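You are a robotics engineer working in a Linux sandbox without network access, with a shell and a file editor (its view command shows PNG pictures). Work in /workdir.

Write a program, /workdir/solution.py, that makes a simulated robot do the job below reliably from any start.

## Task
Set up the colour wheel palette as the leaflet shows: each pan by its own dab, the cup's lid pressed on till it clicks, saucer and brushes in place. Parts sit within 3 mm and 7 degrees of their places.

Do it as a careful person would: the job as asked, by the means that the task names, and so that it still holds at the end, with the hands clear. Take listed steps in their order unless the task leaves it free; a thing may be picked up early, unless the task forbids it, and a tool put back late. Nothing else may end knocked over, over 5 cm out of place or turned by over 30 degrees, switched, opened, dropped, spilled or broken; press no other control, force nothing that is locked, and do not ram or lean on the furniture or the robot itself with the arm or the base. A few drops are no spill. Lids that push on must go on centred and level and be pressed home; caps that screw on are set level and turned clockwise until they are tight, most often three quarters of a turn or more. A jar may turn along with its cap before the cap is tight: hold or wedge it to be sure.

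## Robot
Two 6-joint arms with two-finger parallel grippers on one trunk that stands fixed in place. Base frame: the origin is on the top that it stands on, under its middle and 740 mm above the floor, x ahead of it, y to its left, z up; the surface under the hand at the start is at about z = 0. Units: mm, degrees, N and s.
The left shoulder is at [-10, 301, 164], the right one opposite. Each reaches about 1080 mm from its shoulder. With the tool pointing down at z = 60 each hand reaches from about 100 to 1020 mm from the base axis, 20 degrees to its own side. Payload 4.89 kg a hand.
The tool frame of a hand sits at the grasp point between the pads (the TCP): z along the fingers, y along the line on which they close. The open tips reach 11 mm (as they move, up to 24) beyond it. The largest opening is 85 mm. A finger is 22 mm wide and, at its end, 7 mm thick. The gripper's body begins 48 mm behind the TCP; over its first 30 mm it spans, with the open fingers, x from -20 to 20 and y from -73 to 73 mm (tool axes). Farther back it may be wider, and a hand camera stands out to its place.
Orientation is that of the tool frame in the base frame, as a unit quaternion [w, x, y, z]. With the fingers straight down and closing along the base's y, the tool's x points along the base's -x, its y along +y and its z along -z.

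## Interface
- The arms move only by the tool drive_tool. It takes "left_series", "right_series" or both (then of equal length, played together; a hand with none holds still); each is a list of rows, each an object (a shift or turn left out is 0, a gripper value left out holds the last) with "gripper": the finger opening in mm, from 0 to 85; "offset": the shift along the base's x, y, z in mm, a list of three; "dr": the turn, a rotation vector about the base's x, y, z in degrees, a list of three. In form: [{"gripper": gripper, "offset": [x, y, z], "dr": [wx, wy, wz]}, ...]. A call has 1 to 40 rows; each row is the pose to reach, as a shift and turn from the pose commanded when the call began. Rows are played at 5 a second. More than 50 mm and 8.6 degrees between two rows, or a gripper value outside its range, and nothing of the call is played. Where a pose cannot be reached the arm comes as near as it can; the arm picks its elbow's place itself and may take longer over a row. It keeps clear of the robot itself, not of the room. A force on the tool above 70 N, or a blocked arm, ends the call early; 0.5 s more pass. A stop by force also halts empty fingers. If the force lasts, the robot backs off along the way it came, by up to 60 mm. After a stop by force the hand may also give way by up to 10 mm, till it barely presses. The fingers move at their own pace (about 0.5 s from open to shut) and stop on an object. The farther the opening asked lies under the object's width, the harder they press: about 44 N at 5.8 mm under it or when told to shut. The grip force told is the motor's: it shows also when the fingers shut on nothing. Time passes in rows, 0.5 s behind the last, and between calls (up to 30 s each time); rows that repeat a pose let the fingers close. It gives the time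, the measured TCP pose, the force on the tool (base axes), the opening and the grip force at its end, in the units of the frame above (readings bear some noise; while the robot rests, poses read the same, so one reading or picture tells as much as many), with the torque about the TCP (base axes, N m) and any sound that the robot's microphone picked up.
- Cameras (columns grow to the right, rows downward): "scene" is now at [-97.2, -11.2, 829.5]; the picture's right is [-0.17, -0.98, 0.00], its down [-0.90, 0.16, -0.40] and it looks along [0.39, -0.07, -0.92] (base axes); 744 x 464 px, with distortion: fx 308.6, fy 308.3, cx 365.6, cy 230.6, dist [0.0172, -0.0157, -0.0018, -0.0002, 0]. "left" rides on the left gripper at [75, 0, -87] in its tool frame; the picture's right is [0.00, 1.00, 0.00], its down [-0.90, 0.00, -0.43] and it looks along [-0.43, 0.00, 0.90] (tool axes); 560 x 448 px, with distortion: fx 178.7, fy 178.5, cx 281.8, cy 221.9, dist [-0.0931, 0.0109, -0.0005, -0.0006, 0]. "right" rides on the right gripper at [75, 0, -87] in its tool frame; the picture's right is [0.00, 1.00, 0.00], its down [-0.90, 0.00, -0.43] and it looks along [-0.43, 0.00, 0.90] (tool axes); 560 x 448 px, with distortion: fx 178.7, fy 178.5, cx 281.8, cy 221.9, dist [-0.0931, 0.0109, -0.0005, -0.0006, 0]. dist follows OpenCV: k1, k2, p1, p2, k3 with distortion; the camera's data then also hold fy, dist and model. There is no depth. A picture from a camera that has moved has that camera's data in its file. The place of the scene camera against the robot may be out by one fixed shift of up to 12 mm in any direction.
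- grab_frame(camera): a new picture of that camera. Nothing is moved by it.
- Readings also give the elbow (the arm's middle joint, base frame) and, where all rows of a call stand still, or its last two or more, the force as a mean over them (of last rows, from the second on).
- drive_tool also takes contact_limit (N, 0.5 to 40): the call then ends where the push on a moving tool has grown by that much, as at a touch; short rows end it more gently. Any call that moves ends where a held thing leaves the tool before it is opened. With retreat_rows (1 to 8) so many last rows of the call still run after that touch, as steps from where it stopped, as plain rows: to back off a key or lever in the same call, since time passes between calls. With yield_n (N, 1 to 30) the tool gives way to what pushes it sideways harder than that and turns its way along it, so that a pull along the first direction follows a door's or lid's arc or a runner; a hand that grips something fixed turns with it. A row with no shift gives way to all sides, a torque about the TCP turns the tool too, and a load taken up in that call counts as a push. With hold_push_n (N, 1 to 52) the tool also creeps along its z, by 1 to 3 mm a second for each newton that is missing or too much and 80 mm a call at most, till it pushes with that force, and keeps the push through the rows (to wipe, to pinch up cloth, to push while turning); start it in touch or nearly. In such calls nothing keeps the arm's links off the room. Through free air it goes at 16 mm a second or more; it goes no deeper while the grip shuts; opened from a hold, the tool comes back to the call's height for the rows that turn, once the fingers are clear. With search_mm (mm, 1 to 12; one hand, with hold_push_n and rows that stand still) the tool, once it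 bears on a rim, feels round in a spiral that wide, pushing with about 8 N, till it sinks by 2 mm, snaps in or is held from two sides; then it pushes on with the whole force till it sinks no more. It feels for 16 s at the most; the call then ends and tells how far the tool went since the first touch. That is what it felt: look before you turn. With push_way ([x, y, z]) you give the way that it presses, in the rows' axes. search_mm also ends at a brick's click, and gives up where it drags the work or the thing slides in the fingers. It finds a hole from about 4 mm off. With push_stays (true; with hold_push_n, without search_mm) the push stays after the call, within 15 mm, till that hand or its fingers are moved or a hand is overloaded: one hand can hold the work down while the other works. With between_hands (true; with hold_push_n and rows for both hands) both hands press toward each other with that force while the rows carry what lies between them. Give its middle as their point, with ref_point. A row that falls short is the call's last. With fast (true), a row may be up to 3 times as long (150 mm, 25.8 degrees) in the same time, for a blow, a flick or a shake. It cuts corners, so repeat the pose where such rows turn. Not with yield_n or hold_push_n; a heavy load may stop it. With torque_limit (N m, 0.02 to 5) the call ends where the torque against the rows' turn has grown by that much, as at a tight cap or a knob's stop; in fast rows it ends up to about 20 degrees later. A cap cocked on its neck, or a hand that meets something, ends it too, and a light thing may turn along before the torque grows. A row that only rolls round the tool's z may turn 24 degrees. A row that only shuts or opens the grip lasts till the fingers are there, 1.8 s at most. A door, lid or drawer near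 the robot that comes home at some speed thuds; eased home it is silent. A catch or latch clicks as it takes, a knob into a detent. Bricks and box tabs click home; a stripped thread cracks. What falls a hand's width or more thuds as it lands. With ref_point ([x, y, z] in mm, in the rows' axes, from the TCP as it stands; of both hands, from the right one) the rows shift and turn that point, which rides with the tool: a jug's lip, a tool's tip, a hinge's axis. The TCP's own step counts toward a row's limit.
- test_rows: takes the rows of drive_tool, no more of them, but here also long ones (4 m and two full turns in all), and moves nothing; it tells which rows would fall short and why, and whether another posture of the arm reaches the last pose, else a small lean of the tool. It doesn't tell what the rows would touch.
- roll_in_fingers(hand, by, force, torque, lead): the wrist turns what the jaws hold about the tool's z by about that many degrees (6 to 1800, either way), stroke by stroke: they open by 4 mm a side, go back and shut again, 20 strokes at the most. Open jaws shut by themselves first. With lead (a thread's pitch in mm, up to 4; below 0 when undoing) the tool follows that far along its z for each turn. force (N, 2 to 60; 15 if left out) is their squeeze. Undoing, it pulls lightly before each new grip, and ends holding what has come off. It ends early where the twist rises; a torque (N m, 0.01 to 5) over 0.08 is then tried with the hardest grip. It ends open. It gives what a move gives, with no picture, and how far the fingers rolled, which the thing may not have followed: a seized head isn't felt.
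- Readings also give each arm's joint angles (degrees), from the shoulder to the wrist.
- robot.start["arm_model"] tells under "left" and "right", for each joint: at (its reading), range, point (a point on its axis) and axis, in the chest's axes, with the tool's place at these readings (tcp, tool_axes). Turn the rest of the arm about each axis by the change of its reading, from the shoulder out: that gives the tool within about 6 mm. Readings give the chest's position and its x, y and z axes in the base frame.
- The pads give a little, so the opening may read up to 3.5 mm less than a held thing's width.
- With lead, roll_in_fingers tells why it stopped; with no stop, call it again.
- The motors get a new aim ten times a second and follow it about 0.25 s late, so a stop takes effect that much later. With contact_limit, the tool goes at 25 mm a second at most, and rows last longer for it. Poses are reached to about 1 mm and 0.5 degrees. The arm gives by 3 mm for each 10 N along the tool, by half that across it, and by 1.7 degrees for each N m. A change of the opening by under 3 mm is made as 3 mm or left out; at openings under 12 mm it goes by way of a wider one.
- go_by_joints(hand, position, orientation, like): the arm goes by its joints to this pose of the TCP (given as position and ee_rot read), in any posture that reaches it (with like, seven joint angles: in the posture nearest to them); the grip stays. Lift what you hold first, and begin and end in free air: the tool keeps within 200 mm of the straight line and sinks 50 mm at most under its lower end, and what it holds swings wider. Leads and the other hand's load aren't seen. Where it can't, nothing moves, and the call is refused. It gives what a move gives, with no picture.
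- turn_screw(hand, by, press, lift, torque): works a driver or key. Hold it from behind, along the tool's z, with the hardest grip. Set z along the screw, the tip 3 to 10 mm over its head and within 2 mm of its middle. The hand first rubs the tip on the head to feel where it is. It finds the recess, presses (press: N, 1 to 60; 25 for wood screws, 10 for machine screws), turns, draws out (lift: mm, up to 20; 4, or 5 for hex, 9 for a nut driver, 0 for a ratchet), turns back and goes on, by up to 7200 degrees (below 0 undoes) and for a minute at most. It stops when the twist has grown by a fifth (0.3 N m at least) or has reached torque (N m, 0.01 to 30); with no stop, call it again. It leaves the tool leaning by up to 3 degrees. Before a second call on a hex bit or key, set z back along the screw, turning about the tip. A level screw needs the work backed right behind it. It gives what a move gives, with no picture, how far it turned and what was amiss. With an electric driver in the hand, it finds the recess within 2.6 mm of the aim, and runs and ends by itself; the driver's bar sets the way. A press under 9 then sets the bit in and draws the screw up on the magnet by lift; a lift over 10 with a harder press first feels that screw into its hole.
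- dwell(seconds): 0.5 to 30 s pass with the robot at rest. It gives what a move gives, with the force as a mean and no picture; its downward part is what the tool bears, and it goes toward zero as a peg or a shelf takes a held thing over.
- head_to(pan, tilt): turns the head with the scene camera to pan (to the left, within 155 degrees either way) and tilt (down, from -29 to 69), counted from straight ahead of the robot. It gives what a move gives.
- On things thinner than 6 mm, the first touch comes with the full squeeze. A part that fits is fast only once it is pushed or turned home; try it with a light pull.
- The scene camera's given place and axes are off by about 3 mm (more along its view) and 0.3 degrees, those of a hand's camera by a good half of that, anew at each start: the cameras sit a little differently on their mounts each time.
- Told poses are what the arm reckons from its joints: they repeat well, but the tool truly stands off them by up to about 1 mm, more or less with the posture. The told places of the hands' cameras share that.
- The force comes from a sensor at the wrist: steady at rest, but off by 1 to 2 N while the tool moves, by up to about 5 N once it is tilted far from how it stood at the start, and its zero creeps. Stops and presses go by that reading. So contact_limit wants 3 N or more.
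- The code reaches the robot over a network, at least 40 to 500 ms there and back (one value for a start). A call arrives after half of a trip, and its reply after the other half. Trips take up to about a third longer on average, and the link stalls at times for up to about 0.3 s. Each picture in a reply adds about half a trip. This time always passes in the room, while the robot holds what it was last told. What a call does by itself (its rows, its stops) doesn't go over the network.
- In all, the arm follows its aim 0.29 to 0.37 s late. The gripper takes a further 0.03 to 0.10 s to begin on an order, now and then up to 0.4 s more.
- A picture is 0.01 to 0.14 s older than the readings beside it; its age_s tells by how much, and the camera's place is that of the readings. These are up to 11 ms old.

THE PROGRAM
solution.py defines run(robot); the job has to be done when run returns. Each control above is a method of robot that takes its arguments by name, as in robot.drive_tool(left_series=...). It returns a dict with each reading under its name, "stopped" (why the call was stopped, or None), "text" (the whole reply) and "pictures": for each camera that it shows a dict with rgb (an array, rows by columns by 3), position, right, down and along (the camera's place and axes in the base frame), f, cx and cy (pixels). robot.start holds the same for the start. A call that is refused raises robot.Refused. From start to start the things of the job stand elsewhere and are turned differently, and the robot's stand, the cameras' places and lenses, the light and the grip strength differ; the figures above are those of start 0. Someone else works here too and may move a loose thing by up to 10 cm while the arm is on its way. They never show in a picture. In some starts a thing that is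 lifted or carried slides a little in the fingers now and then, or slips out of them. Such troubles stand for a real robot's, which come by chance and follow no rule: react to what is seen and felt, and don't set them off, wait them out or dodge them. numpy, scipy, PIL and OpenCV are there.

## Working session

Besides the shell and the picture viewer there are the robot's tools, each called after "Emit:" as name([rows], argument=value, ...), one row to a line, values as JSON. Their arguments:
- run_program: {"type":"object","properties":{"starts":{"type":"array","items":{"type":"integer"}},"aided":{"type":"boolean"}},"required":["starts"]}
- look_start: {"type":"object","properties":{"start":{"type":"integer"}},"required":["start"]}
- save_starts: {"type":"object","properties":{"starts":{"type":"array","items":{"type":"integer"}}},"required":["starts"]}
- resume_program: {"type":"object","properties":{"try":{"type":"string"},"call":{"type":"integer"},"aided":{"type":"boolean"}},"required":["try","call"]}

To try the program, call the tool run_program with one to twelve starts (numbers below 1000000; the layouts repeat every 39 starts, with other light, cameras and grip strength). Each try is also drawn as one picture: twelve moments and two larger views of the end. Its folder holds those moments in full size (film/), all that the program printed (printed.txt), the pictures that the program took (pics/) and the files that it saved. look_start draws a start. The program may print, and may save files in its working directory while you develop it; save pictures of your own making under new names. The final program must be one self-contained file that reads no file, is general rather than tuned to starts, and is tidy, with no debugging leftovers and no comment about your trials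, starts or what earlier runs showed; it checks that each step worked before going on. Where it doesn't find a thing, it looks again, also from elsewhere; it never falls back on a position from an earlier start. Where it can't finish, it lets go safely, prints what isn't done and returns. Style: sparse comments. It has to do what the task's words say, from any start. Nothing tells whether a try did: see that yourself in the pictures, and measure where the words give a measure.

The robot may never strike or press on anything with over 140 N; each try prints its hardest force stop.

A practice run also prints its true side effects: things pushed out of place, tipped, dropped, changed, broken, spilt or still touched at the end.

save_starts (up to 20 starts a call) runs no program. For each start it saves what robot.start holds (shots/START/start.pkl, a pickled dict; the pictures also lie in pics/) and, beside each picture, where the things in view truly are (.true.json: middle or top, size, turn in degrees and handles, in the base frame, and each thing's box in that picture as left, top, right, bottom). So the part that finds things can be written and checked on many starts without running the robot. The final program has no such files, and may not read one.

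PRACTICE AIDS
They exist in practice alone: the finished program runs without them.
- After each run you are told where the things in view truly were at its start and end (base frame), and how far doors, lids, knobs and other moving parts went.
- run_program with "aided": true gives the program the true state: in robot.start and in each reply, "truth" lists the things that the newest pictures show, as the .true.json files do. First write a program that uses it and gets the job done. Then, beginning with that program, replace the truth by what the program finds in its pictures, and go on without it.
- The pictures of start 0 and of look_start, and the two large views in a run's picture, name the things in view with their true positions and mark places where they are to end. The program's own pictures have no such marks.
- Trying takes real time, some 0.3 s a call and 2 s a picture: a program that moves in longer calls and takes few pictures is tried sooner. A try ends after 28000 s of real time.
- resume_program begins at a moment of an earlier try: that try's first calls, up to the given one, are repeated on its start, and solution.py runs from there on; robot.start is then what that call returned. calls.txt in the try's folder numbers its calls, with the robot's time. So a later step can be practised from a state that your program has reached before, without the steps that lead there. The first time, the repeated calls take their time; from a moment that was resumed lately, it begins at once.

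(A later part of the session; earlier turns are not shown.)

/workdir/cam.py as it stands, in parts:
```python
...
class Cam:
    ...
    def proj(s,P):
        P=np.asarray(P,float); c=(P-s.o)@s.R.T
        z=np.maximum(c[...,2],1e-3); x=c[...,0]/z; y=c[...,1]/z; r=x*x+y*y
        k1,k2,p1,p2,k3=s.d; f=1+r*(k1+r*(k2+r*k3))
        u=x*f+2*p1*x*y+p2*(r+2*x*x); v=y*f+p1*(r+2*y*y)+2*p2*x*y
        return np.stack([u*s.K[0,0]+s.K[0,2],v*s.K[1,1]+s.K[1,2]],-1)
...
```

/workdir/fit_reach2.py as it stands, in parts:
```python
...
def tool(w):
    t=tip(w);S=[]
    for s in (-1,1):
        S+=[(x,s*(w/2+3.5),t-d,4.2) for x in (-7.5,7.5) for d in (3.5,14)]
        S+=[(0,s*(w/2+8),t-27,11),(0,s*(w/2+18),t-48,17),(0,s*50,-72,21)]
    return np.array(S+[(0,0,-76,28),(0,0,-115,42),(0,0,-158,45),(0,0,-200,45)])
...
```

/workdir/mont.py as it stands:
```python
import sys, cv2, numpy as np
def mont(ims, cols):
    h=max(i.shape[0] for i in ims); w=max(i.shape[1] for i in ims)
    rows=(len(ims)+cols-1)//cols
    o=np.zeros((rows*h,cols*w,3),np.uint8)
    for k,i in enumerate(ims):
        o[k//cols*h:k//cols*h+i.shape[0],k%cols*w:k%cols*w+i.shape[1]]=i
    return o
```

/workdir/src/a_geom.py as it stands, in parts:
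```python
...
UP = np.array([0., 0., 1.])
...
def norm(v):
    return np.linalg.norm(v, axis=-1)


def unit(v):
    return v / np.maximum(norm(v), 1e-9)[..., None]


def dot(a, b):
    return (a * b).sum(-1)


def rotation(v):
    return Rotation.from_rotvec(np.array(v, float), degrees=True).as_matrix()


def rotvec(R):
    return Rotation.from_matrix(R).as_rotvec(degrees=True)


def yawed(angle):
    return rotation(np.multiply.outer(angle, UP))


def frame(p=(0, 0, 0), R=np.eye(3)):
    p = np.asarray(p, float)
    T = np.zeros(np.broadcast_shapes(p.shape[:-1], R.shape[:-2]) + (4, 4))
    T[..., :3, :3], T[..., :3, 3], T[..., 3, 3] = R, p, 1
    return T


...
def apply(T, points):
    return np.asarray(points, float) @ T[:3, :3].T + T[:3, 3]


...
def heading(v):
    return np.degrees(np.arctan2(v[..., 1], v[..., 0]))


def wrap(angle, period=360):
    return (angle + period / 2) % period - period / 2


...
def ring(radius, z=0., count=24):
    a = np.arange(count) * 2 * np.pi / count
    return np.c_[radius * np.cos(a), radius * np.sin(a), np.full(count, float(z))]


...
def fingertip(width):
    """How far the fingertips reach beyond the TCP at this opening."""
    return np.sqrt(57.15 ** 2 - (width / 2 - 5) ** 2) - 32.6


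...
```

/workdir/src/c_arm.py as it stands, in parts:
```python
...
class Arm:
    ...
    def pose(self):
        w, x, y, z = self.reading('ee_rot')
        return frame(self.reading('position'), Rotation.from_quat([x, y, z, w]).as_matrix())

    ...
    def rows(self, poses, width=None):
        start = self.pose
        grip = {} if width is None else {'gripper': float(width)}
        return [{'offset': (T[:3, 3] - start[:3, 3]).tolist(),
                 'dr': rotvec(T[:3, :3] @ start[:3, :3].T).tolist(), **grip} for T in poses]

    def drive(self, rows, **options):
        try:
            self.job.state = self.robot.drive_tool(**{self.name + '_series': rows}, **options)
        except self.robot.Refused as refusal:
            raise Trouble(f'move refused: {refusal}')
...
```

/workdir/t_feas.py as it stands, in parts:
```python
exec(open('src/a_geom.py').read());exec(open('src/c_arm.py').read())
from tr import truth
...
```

```bash
cd /workdir; python3 - <<'E'
s=open('src/c_arm.py').read()
s=s.replace("""        grip = {} if width is None else {'gripper': float(width)}
        return [{'offset': (T[:3, 3] - start[:3, 3]).tolist(),
                 'dr': rotvec(T[:3, :3] @ start[:3, :3].T).tolist(), **grip} for T in poses]
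""","""        grip = {} if width is None else {'gripper': float(width)}
        rows, turn = [], np.zeros(3)
        for T in poses:
            short = rotvec(T[:3, :3] @ start[:3, :3].T)
            turn = min((short, short - 360 * unit(short)), key=lambda v: norm(v - turn))
            rows.append({'offset': (T[:3, 3] - start[:3, 3]).tolist(), 'dr': turn.tolist(), **grip})
        return rows
""")
open('src/c_arm.py','w').write(s)
E
cat > ds.py <<'E'
import pickle,glob,re,numpy as np
def runs(): return sorted(glob.glob('runs/01[01]_start*'))
def load(r): return pickle.load(open(r+'/log.pkl','rb'))
E
cat > v2.py <<'E'
from ds import *
import cv2
from mont import mont
ims=[]
for r in runs()[:12]:
    L=load(r)
    for l in L:
        if l['tag']=='A' and l['hand']==('left' if len(ims)%2 else 'right'): ims.append(l['pic']['rgb'][:300,40:520,::-1]);break
cv2.imwrite('tmp/a.png',mont(ims,3));print(runs())
E
python3 v2.py
```

```text
['runs/010_start35', 'runs/010_start7', 'runs/011_start0', 'runs/011_start10', 'runs/011_start12', 'runs/011_start19', 'runs/011_start20', 'runs/011_start23', 'runs/011_start27', 'runs/011_start29', 'runs/011_start32', 'runs/011_start6', 'runs/011_start8', 'runs/011_start9']
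```

View /workdir/tmp/a.png

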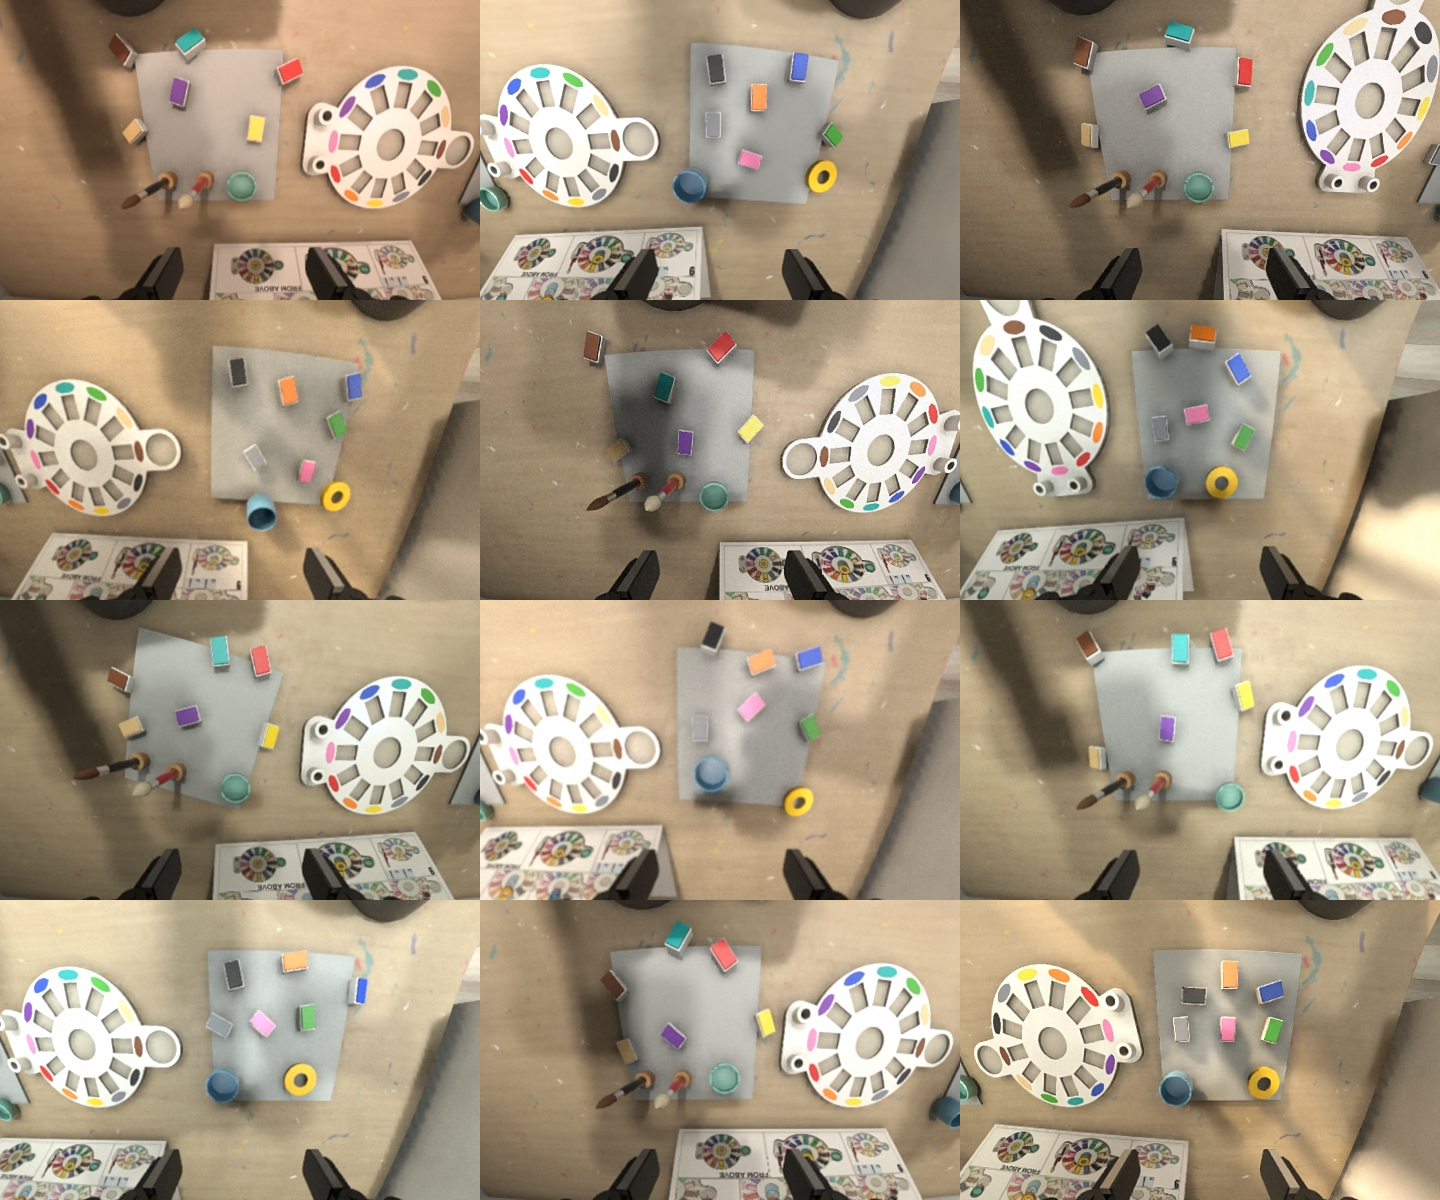

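```bash
cd /workdir; cat > v2.py <<'E'
from ds import *
import cv2,sys
from mont import mont
from cam import Cam
ims=[]
for r in runs():
    L=load(r)
    for n,h in (('grey paint pan','left'),('beige paint pan','right')):
        for l in L:
            if l['hand']==h and l['tag'] in ('A','hover '+n,'near '+n) or (l['tag']=='B' and l['hand']==h):
                c=Cam(l['pic']);p=np.array(l['truth'][n]['centre'])+[0,0,8];u=c.proj(p);s=int(179*60/np.linalg.norm(p-c.o))
                im=cv2.getRectSubPix(c.rgb,(s,s),tuple(map(float,u)));ims.append(cv2.resize(im,(110,110),interpolation=cv2.INTER_CUBIC)[...,::-1])
        while len(ims)%4: ims.append(ims[-1]*0)
cv2.imwrite('tmp/a.png',mont(ims,16))
E
python3 v2.py
```

```text
(no output)
```

View /workdir/tmp/a.png

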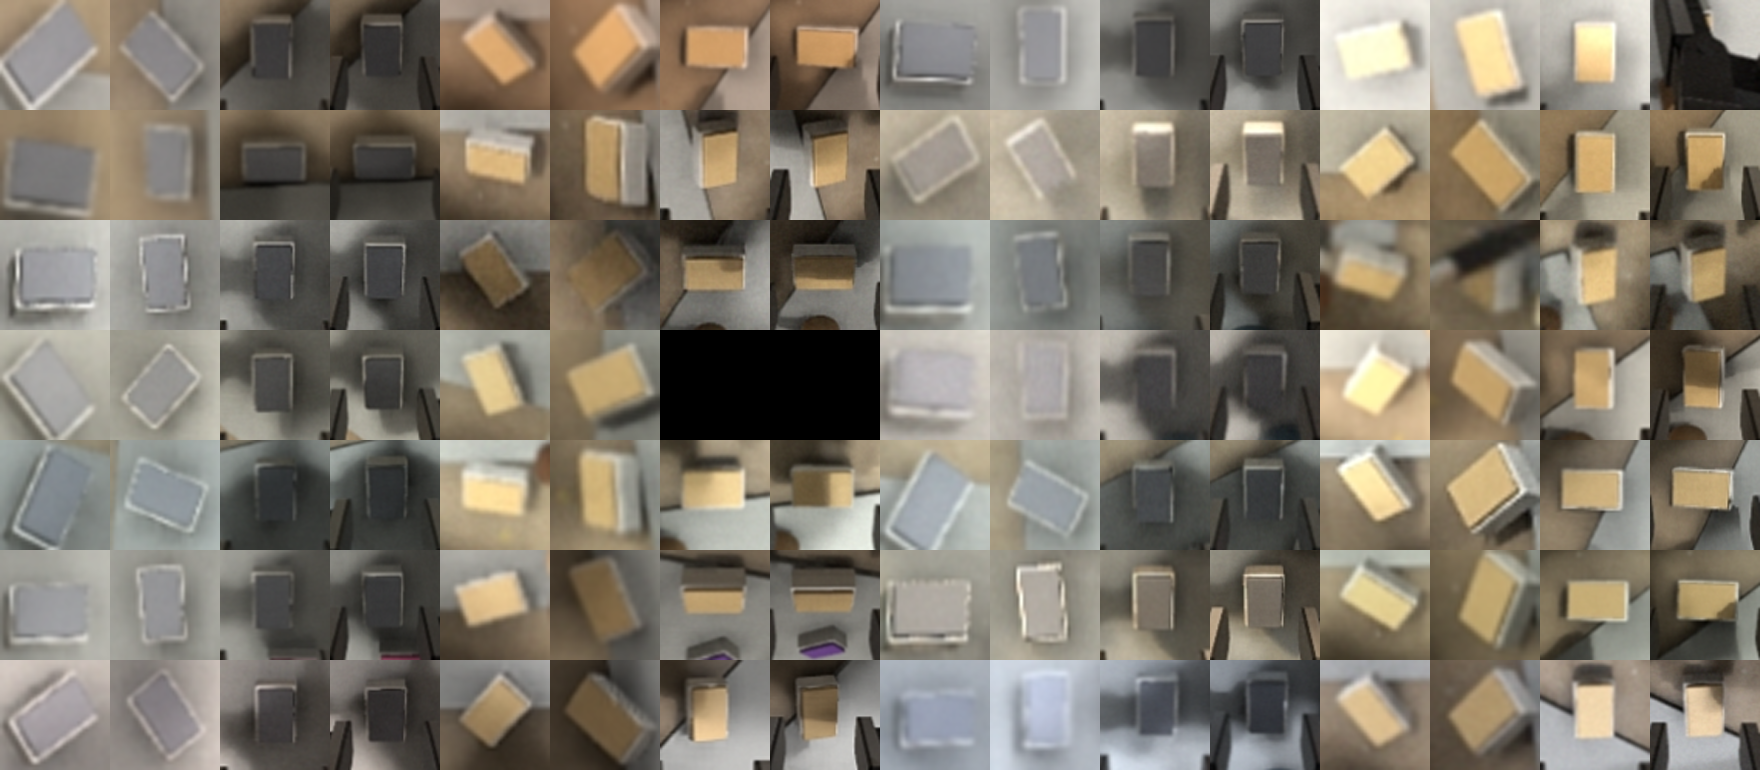

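```bash
cd /workdir; cat > src/b_view.py <<'E'


# ---------------------------------------------------------------- pictures

def cuboid(xs, ys, zs):
    return np.array([(x, y, z) for x in xs for y in ys for z in zs], float)


class View:
    """A picture with its camera; arm is the one that carries the camera, if any."""

    def __init__(self, picture, arm=None):
        self.rgb = cv2.GaussianBlur(picture['rgb'].astype(np.float32), (0, 0), .6)
        u, _, v = np.linalg.svd(np.array([picture[key] for key in ('right', 'down', 'along')], float))
        self.axes, self.place, self.arm = u @ v, np.array(picture['position'], float), arm
        self.focal = np.array([picture['f'], picture.get('fy', picture['f'])])
        self.centre = np.array([picture['cx'], picture['cy']])
        self.dist = np.array(picture.get('dist', [0] * 5), float)
        self.open = np.zeros(self.rgb.shape[:2], np.uint8)
        self.open[3:-3, 3:-3] = 1
        if arm:
            self.tool = arm.pose
            self.mask_fingers(arm.reading('opening'))

    def mask_fingers(self, width):
        tip, half = fingertip(width), width / 2 + 1
        for s in (-1, 1):
            finger = cuboid((-11.5, 11.5), (s * half, s * (half + 7.5)), (tip - 42, tip + .5))
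            links = np.array([(20, half + 12, tip - 34), (20, half + 28, tip - 48), (-14, half + 28, tip - 44),
                              (-14, half + 8, tip - 22), (-20, half, tip - 40), (20, half - 2, tip - 42),
                              (20, 78, -66), (25, 75, -95), (25, 0, -95), (-20, 0, -70)]) * [1, s, 1]
            for points in (finger, links):
                self.mask(apply(self.tool, points))

    def mask(self, points):
        cv2.fillConvexPoly(self.open, cv2.convexHull(self.project(points).round().astype(np.int32)), 0)

    @property
    def origin(self):
        return self.place + self.tool[:3, :3] @ self.arm.camera_shift if self.arm else self.place

    def project(self, points):
        local = (points - self.origin) @ self.axes.T
        xy = local[..., :2] / np.maximum(local[..., 2:], norm(local[..., :2])[..., None] / 3 + 1e-6)
        x, y = xy[..., 0], xy[..., 1]
        r = np.minimum(x * x + y * y, 5)
        k1, k2, p1, p2, k3 = self.dist
        gain = 1 + r * (k1 + r * (k2 + r * k3))
        bent = [x * gain + 2 * p1 * x * y + p2 * (r + 2 * x * x), y * gain + p1 * (r + 2 * y * y) + 2 * p2 * x * y]
        return np.stack(bent, -1) * self.focal + self.centre

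    @staticmethod
    def lookup(image, uv, how):
        uv = uv.astype(np.float32)
        flat = uv.reshape(-1, uv.shape[-2], 2)
        return cv2.remap(image, flat, None, how).reshape(uv.shape[:-1] + image.shape[2:])

    def colours(self, uv):
        return self.lookup(self.rgb, uv, cv2.INTER_LINEAR)

    def sees(self, uv):
        return self.lookup(self.open, uv, cv2.INTER_NEAREST) > 0

    def scale(self, point):
        """Pixels per mm at that point."""
        return self.focal[0] / norm(point - self.origin)

    def top_view(self, xs, ys, z):
        uv = self.project(np.stack(np.broadcast_arrays(xs[None], ys[:, None], z), -1))
        return self.colours(uv), self.sees(uv)

    def edges(self, uv, normals, reach, slope):
        """Along each normal, the offset and strength of the best edge; slope rates colour steps."""
        steps = np.arange(-reach - 1, reach + 1.01, 1 / 3)
        line = uv[:, None] + steps[None, :, None] * normals[:, None]
        colours = self.colours(line)
        strength = slope(colours[:, :-4], colours[:, 4:])
        steps = steps[2:-2]
        left, middle, right = strength[:, :-2], strength[:, 1:-1], strength[:, 2:]
        peaks = np.where((middle >= left) & (middle >= right), middle, 0)
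        best = (np.arange(len(uv)), (peaks * (1 - .5 * (steps[1:-1] / (reach + 1)) ** 2)).argmax(1))
        curve = np.minimum(left[best] - 2 * middle[best] + right[best], -1e-9)
        offset = steps[1:-1][best[1]] + np.clip((left[best] - right[best]) / curve / 2, -1, 1) / 3
        seen = self.sees(uv) & self.sees(uv + normals * (offset[:, None] + 1))
        return offset, np.maximum(peaks[best], 0), seen


def whitening(inner, outer):
    """How much whiter it gets from the inner colour to the outer one."""
    return (outer.min(-1) - inner.min(-1)) / (inner.mean(-1) + outer.mean(-1) + 30) * 2


def tint(rgb):
    """Colour without its brightness, as two opponent channels."""
    r, g, b = np.moveaxis(rgb / (rgb.sum(-1, keepdims=True) + 25), -1, 0)
    return np.stack([(2 * r - g - b) / 2, (g - b) * .866], -1)


def fit_edges(views, outline, start, slope, reaches, prior, floor=.03):
    """Moves a model until its outlines lie on edges in the views.

    outline(view, x) gives the image normals and a function that maps parameters to the outline's pixels.
    Returns the parameters and, for each view, how well each visible outline point is backed by an edge.
    """
    x = np.array(start, float)
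    for reach in reaches:
        matches = []
        for view in views:
            pixels, normals, unit_length = outline(view, x)
            uv = pixels(x)
            span = max(reach * unit_length, 1.4)
            offset, strength, seen = view.edges(uv, normals, span, slope)
            weight = seen * strength / (strength + floor)
            matches.append((pixels, normals, uv + offset[:, None] * normals, weight, seen, span))
        for _ in range(3):
            def misses(x):
                return np.concatenate([dot(m[0](x) - m[2], m[1]) for m in matches] + [prior(x)])

            miss = misses(x)
            slopes = np.stack([(misses(x + d) - miss) * 100 for d in np.eye(len(x)) / 100], 1)
            weights = np.concatenate([m[3] / (1 + (dot(m[0](x) - m[2], m[1]) * 3.5 / m[5]) ** 2) for m in matches])
            weighted = slopes.T * np.r_[weights, np.ones(len(miss) - len(weights))]
            x = x - np.linalg.solve(weighted @ slopes + .003 * np.eye(len(x)), weighted @ miss)
    return x, [(m[3] * np.exp(-(dot(m[0](x) - m[2], m[1]) / .8) ** 2))[m[4]] for m in matches]
E
cat > src/b_palette.py <<'E'


# ---------------------------------------------------------------- the palette

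PAINTS = {  # direction of its dab and well on the wheel, colour
    'red': (30, (200, 40, 40)), 'orange': (60, (235, 125, 45)), 'yellow': (90, (240, 205, 55)),
    'blue': (300, (45, 70, 180)), 'purple': (330, (115, 55, 155)), 'pink': (0, (235, 115, 170)),
    'beige': (210, (225, 190, 130)), 'green': (240, (60, 150, 60)), 'teal': (270, (35, 150, 150)),
    'grey': (120, (135, 137, 145)), 'black': (150, (45, 45, 48)), 'brown': (180, (115, 65, 40))}
PALETTE_TOP, WELL_FLOOR, SOCKET_TOP = 15., 9., 36.
DAB = (99.5, 6.9, 16.3)


def palette_outline():
    """Points and outward normals of the dabs' rims and of the round wells, in the palette's frame."""
    circle = ring(1, count=14)
    points = [(circle * [DAB[1], DAB[2], 0] + [DAB[0], 0, PALETTE_TOP]) @ yawed(a).T for a in range(0, 360, 30)]
    normals = [unit(circle * [DAB[2], DAB[1], 0]) @ yawed(a).T for a in range(0, 360, 30)]
    return np.vstack(points), np.vstack(normals)


def flat_pose(x):
    return frame([x[0], x[1], 0], yawed(x[2]))


def spot_palette(view):
    """Rough place and turn of the wheel of dabs, with a score."""
    step = 3.
    xs, ys = np.arange(30, 600, step), np.arange(-480, 420, step)
    rgb, seen = view.top_view(xs, ys, PALETTE_TOP)
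    colour = cv2.GaussianBlur(tint(rgb), (0, 0), 1.)
    colour = (colour - cv2.GaussianBlur(colour, (0, 0), 7.)) * seen[..., None]
    maps = []
    for angle, paint in PAINTS.values():
        hue = tint(np.array(paint, float))
        if norm(hue) > .15:
            along = colour @ unit(hue)
            match = np.clip(along - abs(colour @ unit(hue[::-1] * [1, -1])), 0, .06) / .06
            maps.append((angle, np.pad(cv2.GaussianBlur(match, (0, 0), 1.), 40)))
    best = (0, None)
    for yaw in range(0, 360, 4):
        total = 0
        for angle, match in maps:
            i, j = 40 + np.round(yawed(yaw + angle)[:2, 0] * DAB[0] / step).astype(int)
            total = total + match[j:j + len(ys), i:i + len(xs)]
        j, i = np.unravel_index(total.argmax(), total.shape)
        if total[j, i] / len(maps) > best[0]:
            best = (total[j, i] / len(maps), np.array([xs[i], ys[j], yaw]))
    return best


def fit_palette(views, start, reaches=(7, 4, 2, 1), arm=None):
    """Refines the palette's (x, y, yaw); given an arm, also where its camera really sits."""
    points, normals = palette_outline()

    def outline(view, x):
        def pixels(x):
            shift = view.tool[:3, :3] @ x[4:] if arm else 0
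            return view.project(apply(flat_pose(x), points + x[3] * normals) - shift)

        along = pixels(x + np.eye(len(x))[3]) - pixels(x)
        ahead = view.project(apply(flat_pose(x), points + np.cross(UP, normals)))
        across = unit(ahead - view.project(apply(flat_pose(x), points)))[:, ::-1] * [1, -1]
        return pixels, across * np.sign(dot(across, along))[:, None], view.scale(np.r_[x[:2], 0])

    x, backing = fit_edges(views, outline, np.r_[start, np.zeros(4 if arm else 1)], whitening, reaches,
                           lambda x: x[3:] * [1, .05, .05, .05][:len(x) - 3], floor=.05)
    return x, np.concatenate(backing)
E
cat > lib.py <<'E'
import glob
for f in ['a_geom','b_view','b_palette']+[g[4:-3] for g in glob.glob('src/b_parts.py')]: exec(compile(open(f'src/{f}.py').read(),f,'exec'))
from ds import *
from mont import mont
class FA:
    def __init__(s,name): s.name=name;s.camera_shift=np.zeros(3);s.white=np.ones(3)
    def reading(s,k): return s.o
def views(L,arms=None):
    arms=arms or {h:FA(h) for h in ('left','right')};V=[]
    for l in L:
        a=arms[l['hand']];a.pose=l['pose'];a.o=l['opening'];v=View(l['pic'],a);v.tag=l['tag'];v.truth=l.get('truth');v.hand=l['hand'];v.raw=l['pic']['rgb'];V.append(v)
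    return V,arms
def truepal(T):
    p=T['colour wheel palette'];return np.r_[(np.array(p['centre'])+yawed(p['yaw'])@[12,0,0])[:2],p['yaw']]
E
cat > t_pal.py <<'E'
from lib import *
import time
np.set_printoptions(precision=2,suppress=True,linewidth=200)
ims=[]
for r in runs():
    V,A=views(load(r));tp=truepal(V[0].truth)
    for h in A:
        C=[v for v in V if v.tag=='cal' and v.hand==h]
        t=time.time();sc,x0=spot_palette(C[0]);t1=time.time()
        x,b=fit_palette(C,x0,(10,7,4,2,1,1),A[h]);A[h].camera_shift=x[4:]
        e=[fit_palette([c],x[:3])[0][:3]-x[:3] for c in C+[v for v in V if v.tag=='A' and v.hand==h]]
        d=x[:3]-tp;d[2]=wrap(d[2])
        print(r[9:],h,round(sc,2),d,x[3:],len(b),b.mean().round(2),abs(np.array(e)).max(0),round(t1-t,2),round(time.time()-t1,2))
    if len(ims)<6:
        v=V[[3,6,7,20,-1,19][len(ims)]];im=v.raw[...,::-1].copy();im[cv2.morphologyEx(v.open,cv2.MORPH_GRADIENT,np.ones((2,2)))>0]=(0,255,0);ims.append(im)
cv2.imwrite('tmp/a.png',mont(ims,3))
E
python3 t_pal.py
```

```text
start35 left 0.99 [ 0.72 -0.63  0.  ] [-0.1  -0.39  0.63 -0.6 ] 504 0.73 [0.19 0.73 0.05] 0.05 0.1
start35 right 0.99 [-0.01 -0.28  0.08] [-0.15 -1.8  -1.62 -0.01] 504 0.72 [0.67 0.12 0.07] 0.05 0.11
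start7 left 0.95 [-0.96  1.14 -0.11] [-0.04 -2.1   1.94  3.28] 504 0.73 [0.8  0.44 0.1 ] 0.05 0.1
start7 right 0.97 [ 0.08  0.99 -0.03] [-0.21 -0.35  0.61  0.71] 504 0.73 [0.21 0.51 0.05] 0.05 0.11
start0 left 0.97 [0.05 1.59 0.09] [-0.35 -0.37  0.84 -1.75] 504 0.7 [0.11 0.11 0.06] 0.05 0.1
start0 right 0.98 [0.22 0.93 0.12] [ 0.05 -2.29 -1.08  1.53] 504 0.75 [0.81 0.17 0.03] 0.05 0.1
start10 left 0.98 [-1.02 -0.66 -0.39] [-0.28 -1.08 -0.16  0.03] 504 0.7 [1.21 0.13 0.16] 0.05 0.1
start10 right 0.99 [-0.86  0.21 -0.17] [-0.02  0.97  0.06 -1.82] 504 0.76 [0.99 0.69 0.05] 0.05 0.1
start12 left 0.98 [-1.25 -1.39 -0.6 ] [ 0.09  0.31 -0.23  1.05] 504 0.78 [0.52 0.14 0.05] 0.05 0.1
start12 right 0.94 [-0.67 -0.63 -0.47] [ 0.07 -0.86  0.44  2.48] 504 0.77 [0.4  0.13 0.1 ] 0.05 0.1
start19 left 0.98 [-0.35 -0.6  -0.46] [-0.15 -0.62  1.53 -2.49] 504 0.75 [1.03 0.43 0.05] 0.05 0.1
start19 right 0.98 [-0.33  0.55 -0.37] [-0.36  0.9   0.47  0.01] 504 0.71 [0.8  1.19 0.11] 0.05 0.1
start20 left 0.96 [-0.8  -0.72  0.4 ] [-0.08  1.34  0.72 -0.71] 504 0.74 [0.12 1.5  0.03] 0.05 0.1
start20 right 0.99 [-0.85  1.16  0.59] [-0.08  0.06  0.61 -0.5 ] 504 0.74 [0.62 0.44 0.04] 0.05 0.1
start23 left 0.96 [-0.66  0.44 -0.39] [-0.35 -1.71  1.05  2.86] 504 0.66 [0.27 0.13 0.06] 0.05 0.11
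start23 right 0.98 [ 0.35  0.28 -0.2 ] [-0.09 -0.53  0.24 -0.96] 504 0.75 [0.91 0.52 0.04] 0.05 0.1
start27 left 0.98 [-0.67  0.75 -0.13] [-0.    0.22 -0.3  -0.03] 504 0.76 [0.37 0.36 0.02] 0.05 0.1
start27 right 0.97 [0.12 0.29 0.02] [-0.26 -0.84  0.86  1.65] 504 0.72 [0.63 0.03 0.04] 0.05 0.1
start29 left 0.98 [1.82 0.99 0.28] [-0.12  0.89  0.11 -0.91] 504 0.74 [1.   0.41 0.05] 0.05 0.1
start29 right 0.99 [ 0.61 -0.22  0.36] [ 0.07 -2.49  1.18 -0.9 ] 504 0.77 [0.27 0.65 0.02] 0.05 0.1
start32 left 0.99 [-1.13  0.65  0.16] [-0.06  1.58  1.93 -1.36] 504 0.75 [0.19 0.21 0.07] 0.05 0.1
start32 right 0.99 [-0.27  0.64  0.06] [-0.09 -1.67  1.07  1.34] 504 0.73 [0.74 0.49 0.11] 0.05 0.1
start6 left 0.98 [-0.76  0.72 -0.25] [ 0.01  0.77  2.02 -0.49] 504 0.76 [0.7  2.01 0.06] 0.05 0.1
start6 right 0.97 [-0.06 -0.41 -0.44] [-0.01 -1.48 -1.64 -1.07] 504 0.76 [0.53 0.26 0.05] 0.05 0.1
start8 left 0.98 [-0.11  0.96 -0.19] [0.07 0.06 0.07 2.23] 504 0.77 [1.21 0.55 0.02] 0.05 0.1
start8 right 0.98 [0.96 0.7  0.09] [ 0.07  0.01  1.95 -0.72] 504 0.76 [0.49 1.59 0.03] 0.05 0.11
start9 left 0.98 [-2.2   0.31  0.1 ] [-0.36 -0.26 -0.28 -0.73] 504 0.7 [0.86 0.35 0.05] 0.05 0.1
start9 right 0.97 [-1.19 -0.02  0.34] [-0.07 -0.22  0.99 -1.29] 504 0.72 [0.34 0.44 0.07] 0.05 0.1
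```

View /workdir/tmp/a.png

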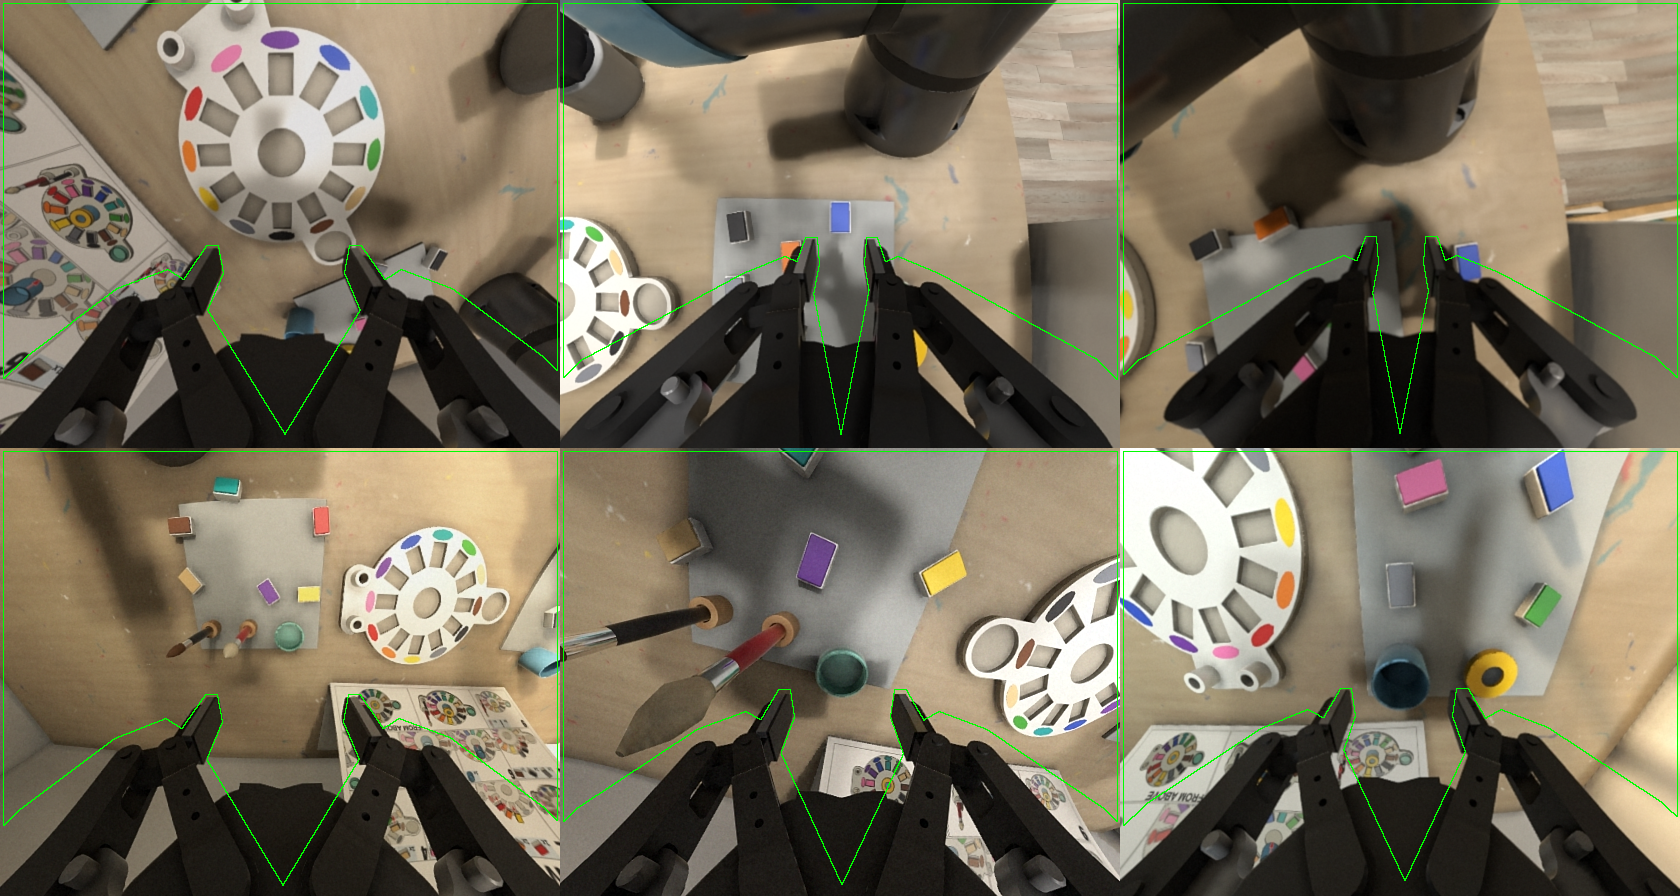

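```bash
cd /workdir; python3 - <<'E'
s=open('src/b_view.py').read()
a=s.index("            links = np.array(");b=s.index("    def mask(self")
s=s[:a]+"""            links = np.array([(18, half + 8, tip - 40), (14, half + 24, tip - 48), (-14, half + 24, tip - 44),
                              (-14, half + 8, tip - 26), (-20, half, tip - 42), (20, half, tip - 42),
                              (16, half + 36, -66), (25, half + 36, -95), (25, 10, -95)]) * [1, s, 1]
            for points in (finger, links):
                self.mask(apply(self.tool, points))
        self.mask(apply(self.tool, np.vstack([cuboid([12], (-32, 32), [-47]), cuboid([40], (-40, 40), [-92])])))

"""+s[b:]
open('src/b_view.py','w').write(s)
E
cat > src/b_parts.py <<'E'


# ---------------------------------------------------------------- the parts

def silhouette(view, T, solid, spacing=2.2):
    """Points of a convex solid (in its own frame) on its outline in the view, with the outward image normals."""
    uv = view.project(apply(T, solid))
    order = cv2.convexHull(uv.astype(np.float32), returnPoints=False)[:, 0]
    order = np.r_[order, order[0]]
    length = np.r_[0, np.cumsum(norm(np.diff(uv[order], axis=0)))]
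    count = int(np.clip(length[-1] / spacing, 24, 70))
    at = np.interp((np.arange(count) + .5) / count * length[-1], length, np.arange(len(order)))
    a, b, t = order[at.astype(int)], order[at.astype(int) + 1], at[:, None] % 1
    normals = unit(uv[b] - uv[a])[:, ::-1] * [1, -1]
    return solid[a] * (1 - t) + solid[b] * t, normals * np.sign(dot(normals, uv[a] - uv.mean(0)))[:, None]


def moved(T, x, pivot):
    """The pose T, turned by x[3:6] about its point pivot and shifted by x[:3]."""
    R = rotation(x[3:6]) @ T[:3, :3]
    return frame(apply(T, pivot) + x[:3] - R @ pivot, R)


def fit_solid(views, T, solid, slope, reaches, prior):
    pivot = solid.mean(0)

    def outline(view, x):
        points, normals = silhouette(view, moved(T, x, pivot), solid)

        def pixels(x):
            return view.project(apply(moved(T, x, pivot), points)) + x[6] * normals

        return pixels, normals, view.scale(apply(T, pivot))

    x, backing = fit_edges(views, outline, np.zeros(7), slope, reaches,
                           lambda x: np.r_[prior(moved(T, x, pivot)), x[6] * 3])
    return moved(T, x, pivot), backing


CAKE = cuboid((-15.5, 15.5), (-9.5, 9.5), (16, 17))


def contrast(inner, outer):
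    paler = whitening(inner, outer)
    return np.maximum(paler, -.4 * paler) + 1.5 * norm(tint(inner) - tint(outer))


def spot_cakes(views, centre, half=240., count=30):
    """Poses at which the views show an evenly coloured rectangle of a paint cake's size."""
    step = 1.5
    xs, ys = (c + np.arange(-half, half, step) for c in centre[:2])
    tops = [view.top_view(xs, ys, 21.) for view in views]
    size, angles, maps = (len(xs), len(ys)), range(0, 180, 12), []
    for angle in angles:
        turn = cv2.getRotationMatrix2D((len(xs) / 2, len(ys) / 2), angle, 1)
        total = 0
        for rgb, seen in tops:
            rgb = cv2.warpAffine(rgb, turn, size)
            middle = cv2.blur(rgb, (11, 5))
            score = 0
            for axis, window, inner, outer in ((1, (1, 9), 8, 11), (0, (15, 1), 4, 7)):
                strip = cv2.blur(rgb, window)
                for s in (-1, 1):
                    inside = np.roll(strip, s * inner, axis)
                    edge = contrast(inside, np.roll(strip, s * outer, axis))
                    uneven = norm(tint(inside) - tint(middle)) * 1.5 + abs(whitening(inside, middle)) * .5
                    score = score + edge / (edge + .04 + 2 * uneven) / 4
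            score = cv2.warpAffine(score.astype(np.float32), turn, size, flags=cv2.WARP_INVERSE_MAP)
            total = total + cv2.dilate(score, np.ones((3, 3))) * seen
        maps.append(total / np.maximum(sum(seen for _, seen in tops), 1.3))
    best, found = cv2.GaussianBlur(np.max(maps, 0), (0, 0), .8), []
    for _ in range(count):
        j, i = np.unravel_index(best.argmax(), best.shape)
        found.append((best[j, i], frame([xs[i], ys[j], 4.], yawed(angles[np.argmax([m[j, i] for m in maps])]))))
        cv2.circle(best, (int(i), int(j)), 12, 0, -1)
    return found
E
cat > t_pan.py <<'E'
from lib import *
import time,pickle
np.set_printoptions(precision=2,suppress=True,linewidth=200)
def calib(V,A):
    for h in A:
        C=[v for v in V if v.tag=='cal' and v.hand==h]
        x,b=fit_palette(C,truepal(V[0].truth),(7,4,2,1,1),A[h]);A[h].camera_shift=x[4:]
if __name__=='__main__':
  for r in runs():
    V,A=views(load(r));tp=truepal(V[0].truth);calib(V,A)
    for h,sd in (('left',1),('right',-1)):
        S=[v for v in V if v.tag in 'AB' and v.hand==h];T=S[-1].truth
        t=time.time();F=spot_cakes(S,[280,tp[1]+sd*310],count=60);t=time.time()-t
        F=[f for f in F if norm(f[1][:2,3]-tp[:2])>112 and f[1][0,3]<450]
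        out=[];hit=set()
        for n,u in T.items():
            if 'pan' in n and (u['centre'][1]-tp[1])*sd>0:
                d=[norm(f[1][:2,3]-u['centre'][:2]) for f in F];k=int(np.argmin(d));hit.add(k)
                out.append(f"{n[:5]} #{k} {F[k][0]:.2f} d{d[k]:.0f} a{wrap(heading(F[k][1][:,0])-u['yaw'],180):.0f}")
        print(r[9:],h,' | '.join(out),'fp',round(max(f[0] for k,f in enumerate(F) if k not in hit),2),round(t,1))
E
python3 t_pan.py
```

```text
start35 left blue  #0 0.85 d2 a-2 | orang #2 0.81 d1 a1 | black #1 0.83 d1 a9 | green #3 0.67 d1 a-5 | pink  #4 0.67 d2 a0 | grey  #7 0.61 d3 a4 fp 0.64 4.2
start35 right red p #0 0.79 d1 a2 | teal  #4 0.66 d2 a-6 | brown #3 0.74 d2 a-5 | yello #2 0.76 d2 a-4 | purpl #1 0.78 d1 a7 | beige #6 0.59 d2 a-3 fp 0.6 4.2
start7 left blue  #0 0.87 d0 a2 | orang #2 0.84 d2 a-2 | black #1 0.86 d2 a-9 | green #3 0.72 d2 a-8 | pink  #4 0.68 d1 a-2 | grey  #19 0.46 d3 a0 fp 0.62 4.2
start7 right red p #0 0.81 d2 a-1 | teal  #12 0.50 d13 a-89 | brown #2 0.75 d2 a5 | yello #3 0.73 d0 a5 | purpl #1 0.77 d1 a-1 | beige #5 0.56 d1 a1 fp 0.59 4.1
start0 left blue  #10 0.53 d4 a-4 | orang #2 0.70 d3 a-3 | black #0 0.86 d2 a2 | green #1 0.76 d2 a1 | pink  #3 0.67 d1 a-2 | grey  #5 0.58 d5 a5 fp 0.62 4.1
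start0 right red p #0 0.86 d2 a0 | teal  #2 0.76 d1 a-1 | brown #4 0.71 d1 a-1 | yello #3 0.76 d1 a-5 | purpl #1 0.81 d1 a-4 | beige #6 0.61 d2 a0 fp 0.66 4.1
start10 left blue  #1 0.82 d2 a-3 | orang #2 0.81 d2 a-4 | black #0 0.87 d1 a4 | green #3 0.76 d1 a5 | pink  #4 0.64 d1 a-5 | grey  #9 0.52 d2 a3 fp 0.62 4.2
start10 right red p #1 0.80 d0 a5 | teal  #3 0.72 d1 a4 | brown #2 0.79 d1 a7 | yello #4 0.70 d1 a3 | purpl #0 0.84 d0 a-8 | beige #5 0.61 d1 a-2 fp 0.58 4.1
start12 left blue  #0 0.87 d1 a-6 | orang #1 0.86 d0 a-2 | black #2 0.85 d1 a0 | green #3 0.73 d1 a2 | pink  #5 0.61 d1 a1 | grey  #12 0.53 d1 a-4 fp 0.66 4.1
start12 right red p #3 0.81 d1 a0 | teal  #0 0.87 d0 a-2 | brown #2 0.84 d4 a-3 | yello #4 0.70 d0 a6 | purpl #1 0.86 d1 a-4 | beige #5 0.61 d0 a-2 fp 0.59 4.1
start19 left blue  #0 0.86 d1 a3 | orang #4 0.67 d1 a0 | black #2 0.78 d0 a1 | green #1 0.82 d2 a1 | pink  #3 0.67 d1 a-4 | grey  #6 0.61 d2 a-4 fp 0.61 4.2
start19 right red p #5 0.55 d16 a-14 | teal  #1 0.78 d1 a0 | brown #2 0.72 d0 a-6 | yello #3 0.68 d0 a4 | purpl #0 0.80 d1 a-3 | beige #21 0.49 d4 a7 fp 0.58 4.2
start20 left blue  #2 0.82 d2 a-3 | orang #1 0.83 d1 a6 | black #0 0.84 d0 a-2 | green #3 0.80 d2 a1 | pink  #4 0.67 d2 a3 | grey  #7 0.53 d2 a-3 fp 0.54 4.2
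start20 right red p #2 0.80 d0 a-3 | teal  #1 0.82 d1 a-5 | brown #3 0.69 d1 a-1 | yello #4 0.67 d4 a1 | purpl #0 0.82 d1 a6 | beige #6 0.60 d1 a2 fp 0.63 4.2
start23 left blue  #0 0.81 d1 a-1 | orang #1 0.77 d1 a-4 | black #3 0.73 d2 a-2 | green #2 0.73 d1 a4 | pink  #9 0.52 d2 a-1 | grey  #13 0.49 d19 a-48 fp 0.58 4.2
start23 right red p #2 0.82 d2 a1 | yello #4 0.66 d1 a-1 | purpl #1 0.82 d1 a-2 | beige #7 0.60 d3 a-4 | teal  #0 0.85 d2 a0 | brown #3 0.78 d0 a-6 fp 0.61 4.1
start27 left blue  #1 0.85 d1 a4 | orang #2 0.83 d1 a5 | black #0 0.88 d1 a5 | green #3 0.81 d1 a-4 | pink  #4 0.67 d1 a-4 | grey  #6 0.60 d1 a3 fp 0.61 4.1
start27 right red p #0 0.84 d0 a-7 | teal  #2 0.78 d1 a2 | brown #4 0.60 d3 a-6 | yello #3 0.76 d1 a-8 | purpl #1 0.79 d1 a-3 | beige #6 0.57 d2 a-3 fp 0.59 4.0
start29 left blue  #5 0.61 d4 a-3 | orang #2 0.78 d2 a-5 | black #0 0.87 d3 a0 | green #1 0.78 d1 a2 | pink  #4 0.61 d1 a-3 | grey  #3 0.61 d1 a-2 fp 0.58 4.0
start29 right red p #2 0.77 d3 a11 | teal  #4 0.74 d2 a-3 | brown #1 0.81 d2 a12 | yello #3 0.75 d1 a1 | purpl #0 0.85 d1 a-3 | beige #6 0.61 d1 a5 fp 0.62 4.0
start32 left blue  #2 0.72 d1 a-10 | orang #1 0.80 d2 a4 | black #0 0.86 d0 a0 | green #4 0.67 d2 a4 | pink  #3 0.70 d2 a3 | grey  #16 0.50 d1 a-4 fp 0.65 4.1
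start32 right red p #2 0.77 d1 a1 | teal  #4 0.68 d1 a-6 | brown #1 0.85 d0 a0 | yello #3 0.75 d1 a1 | purpl #0 0.86 d1 a0 | beige #5 0.59 d1 a-3 fp 0.55 4.2
start6 left blue  #0 0.89 d1 a-1 | orang #3 0.82 d0 a-2 | black #1 0.86 d1 a-2 | green #2 0.83 d1 a1 | pink  #4 0.60 d1 a1 | grey  #7 0.55 d1 a-4 fp 0.59 4.3
start6 right red p #2 0.84 d2 a-2 | teal  #3 0.79 d1 a-2 | brown #0 0.86 d1 a-5 | yello #4 0.69 d1 a5 | purpl #1 0.84 d1 a-6 | beige #6 0.63 d1 a2 fp 0.66 4.3
start8 left blue  #1 0.85 d1 a2 | orang #2 0.82 d1 a5 | black #0 0.85 d4 a0 | green #3 0.75 d1 a-6 | pink  #4 0.66 d2 a5 | grey  #11 0.51 d0 a-2 fp 0.64 4.2
start8 right red p #1 0.84 d2 a-5 | teal  #3 0.81 d1 a0 | brown #0 0.85 d2 a-2 | yello #4 0.77 d2 a8 | purpl #2 0.83 d2 a-3 | beige #5 0.65 d3 a4 fp 0.6 4.2
start9 left blue  #1 0.82 d2 a5 | orang #2 0.78 d2 a-1 | black #0 0.88 d2 a-2 | green #3 0.71 d1 a-1 | pink  #4 0.65 d1 a0 | grey  #12 0.48 d3 a-5 fp 0.53 4.2
start9 right red p #2 0.79 d1 a5 | teal  #4 0.73 d1 a-3 | brown #1 0.81 d1 a-5 | yello #3 0.77 d1 a-3 | purpl #0 0.84 d0 a1 | beige #5 0.63 d1 a-1 fp 0.62 4.2
```

```bash
cd /workdir; python3 - <<'E'
s=open('src/b_parts.py').read()
a=s.index("def contrast(")
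s=s[:a]+'''def spot_cakes(views, centre, half=240., count=30):
    """Poses at which the views show an even rectangle of a paint cake's size with paler surroundings."""
    step = 1.25
    xs, ys = (c + np.arange(-half, half, step) for c in centre[:2])
    tops = [view.top_view(xs, ys, 21.) for view in views]
    layers = [(np.log(rgb.min(-1) + .5 * rgb.mean(-1) + 25), *np.moveaxis(tint(rgb), -1, 0)) for rgb, _ in tops]
    size, angles, maps = (len(xs), len(ys)), range(0, 180, 10), []
    for angle in angles:
        turn = cv2.getRotationMatrix2D((len(xs) / 2, len(ys) / 2), angle, 1)
        total = 0
        for images, (_, seen) in zip(layers, tops):
            images = [cv2.warpAffine(image, turn, size) for image in images]
            middle = [cv2.blur(image, (15, 7)) for image in images]
            vivid = np.hypot(middle[1], middle[2]) + .03
            sides = []
            for axis, window, slack, inner in ((1, (1, 9), (1, 3), 10), (0, (17, 1), (3, 1), 5)):
                strips = [cv2.blur(image, window) for image in images]
                for s in (-1, 1):
                    inside = [np.roll(strip, s * inner, axis) for strip in strips]
                    light, a, b = [np.roll(i, 3 * s, axis) - i for i in inside]
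                    edge = np.maximum(light, 0) + np.maximum(-KK * (a * middle[1] + b * middle[2]) / vivid, 0)
                    uneven = abs(inside[0] - middle[0]) * UL + np.hypot(inside[1] - middle[1], inside[2] - middle[2]) * UC
                    sides.append(cv2.dilate(edge / (edge + FL + uneven), np.ones(slack)))
            score = COMB(sides)
            score = cv2.warpAffine(score, turn, size, flags=cv2.WARP_INVERSE_MAP)
            total = total + cv2.dilate(score, np.ones((3, 3))) * seen
        maps.append(total / np.maximum(sum(seen for _, seen in tops), 1.3))
    best, found = cv2.GaussianBlur(np.max(maps, 0), (0, 0), .8), []
    for _ in range(count):
        j, i = np.unravel_index(best.argmax(), best.shape)
        found.append((best[j, i], frame([xs[i], ys[j], 4.], yawed(angles[np.argmax([m[j, i] for m in maps])]))))
        cv2.circle(best, (int(i), int(j)), 15, 0, -1)
    return found
'''
open('src/b_parts.py','w').write(s)
E
cat > t_pan2.py <<'E'
import lib,sys
from t_pan import *
D=[]
for r in runs():
    V,A=views(load(r));tp=truepal(V[0].truth);calib(V,A)
    for h,sd in (('left',1),('right',-1)):
        S=[v for v in V if v.tag in 'AB' and v.hand==h];D.append((r,S,tp,sd,S[-1].truth))
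def ev(**k):
    for a,b in k.items(): setattr(lib,a,b)
    R={};fp=[];t=time.time()
    for r,S,tp,sd,T in D:
        F=spot_cakes(S,[290,tp[1]+sd*310],170,count=40)
        F=[f for f in F if norm(f[1][:2,3]-tp[:2])>125 and f[1][0,3]<450];hit=set()
        for n,u in T.items():
            if 'pan' in n and (u['centre'][1]-tp[1])*sd>0 and u['tilt']<60:
                d=[norm(f[1][:2,3]-u['centre'][:2]) for f in F];k=int(np.argmin(d));hit.add(k)
                R.setdefault(n[:5],[]).append((k if d[k]<8 else 99,F[k][0] if d[k]<8 else 0))
        fp.append(max(f[0] for k,f in enumerate(F) if k not in hit))
    print({n:(sorted(x[0] for x in v)[-3:],round(float(min(x[1] for x in v)),2)) for n,v in R.items() if max(x[0] for x in v)>5},np.percentile(fp,[50,100]),round(time.time()-t))
mean=lambda s:sum(s)/4
low3=lambda s:(sum(s)-np.max(s,0))/3
geo=lambda s:np.prod(np.array(s)+.1,0)**.25-.1
if __name__=='__main__':
  ev(KK=1.5,UL=.5,UC=2,FL=.04,COMB=mean)
  ev(COMB=low3)
  ev(COMB=geo)
  ev(COMB=geo,UL=.15)
  ev(COMB=geo,UL=.5,FL=.015)
E
python3 t_pan2.py
```

```text
{'pink ': ([12, 12, 24], 0.46), 'grey ': ([99, 99, 99], 0.0), 'yello': ([4, 5, 7], 0.61), 'beige': ([99, 99, 99], 0.0)} [0.69 0.73] 7
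{'pink ': ([8, 10, 14], 0.44), 'grey ': ([99, 99, 99], 0.0), 'yello': ([4, 5, 7], 0.56), 'beige': ([99, 99, 99], 0.0)} [0.65 0.7 ] 7
{'pink ': ([9, 11, 16], 0.46), 'grey ': ([99, 99, 99], 0.0), 'yello': ([4, 5, 7], 0.6), 'beige': ([99, 99, 99], 0.0)} [0.67 0.72] 7
{'pink ': ([11, 12, 24], 0.48), 'grey ': ([99, 99, 99], 0.0), 'yello': ([4, 7, 9], 0.62), 'beige': ([99, 99, 99], 0.0)} [0.72 0.78] 7
{'pink ': ([10, 10, 12], 0.58), 'grey ': ([99, 99, 99], 0.0), 'beige': ([99, 99, 99], 0.0)} [0.73 0.78] 7
```

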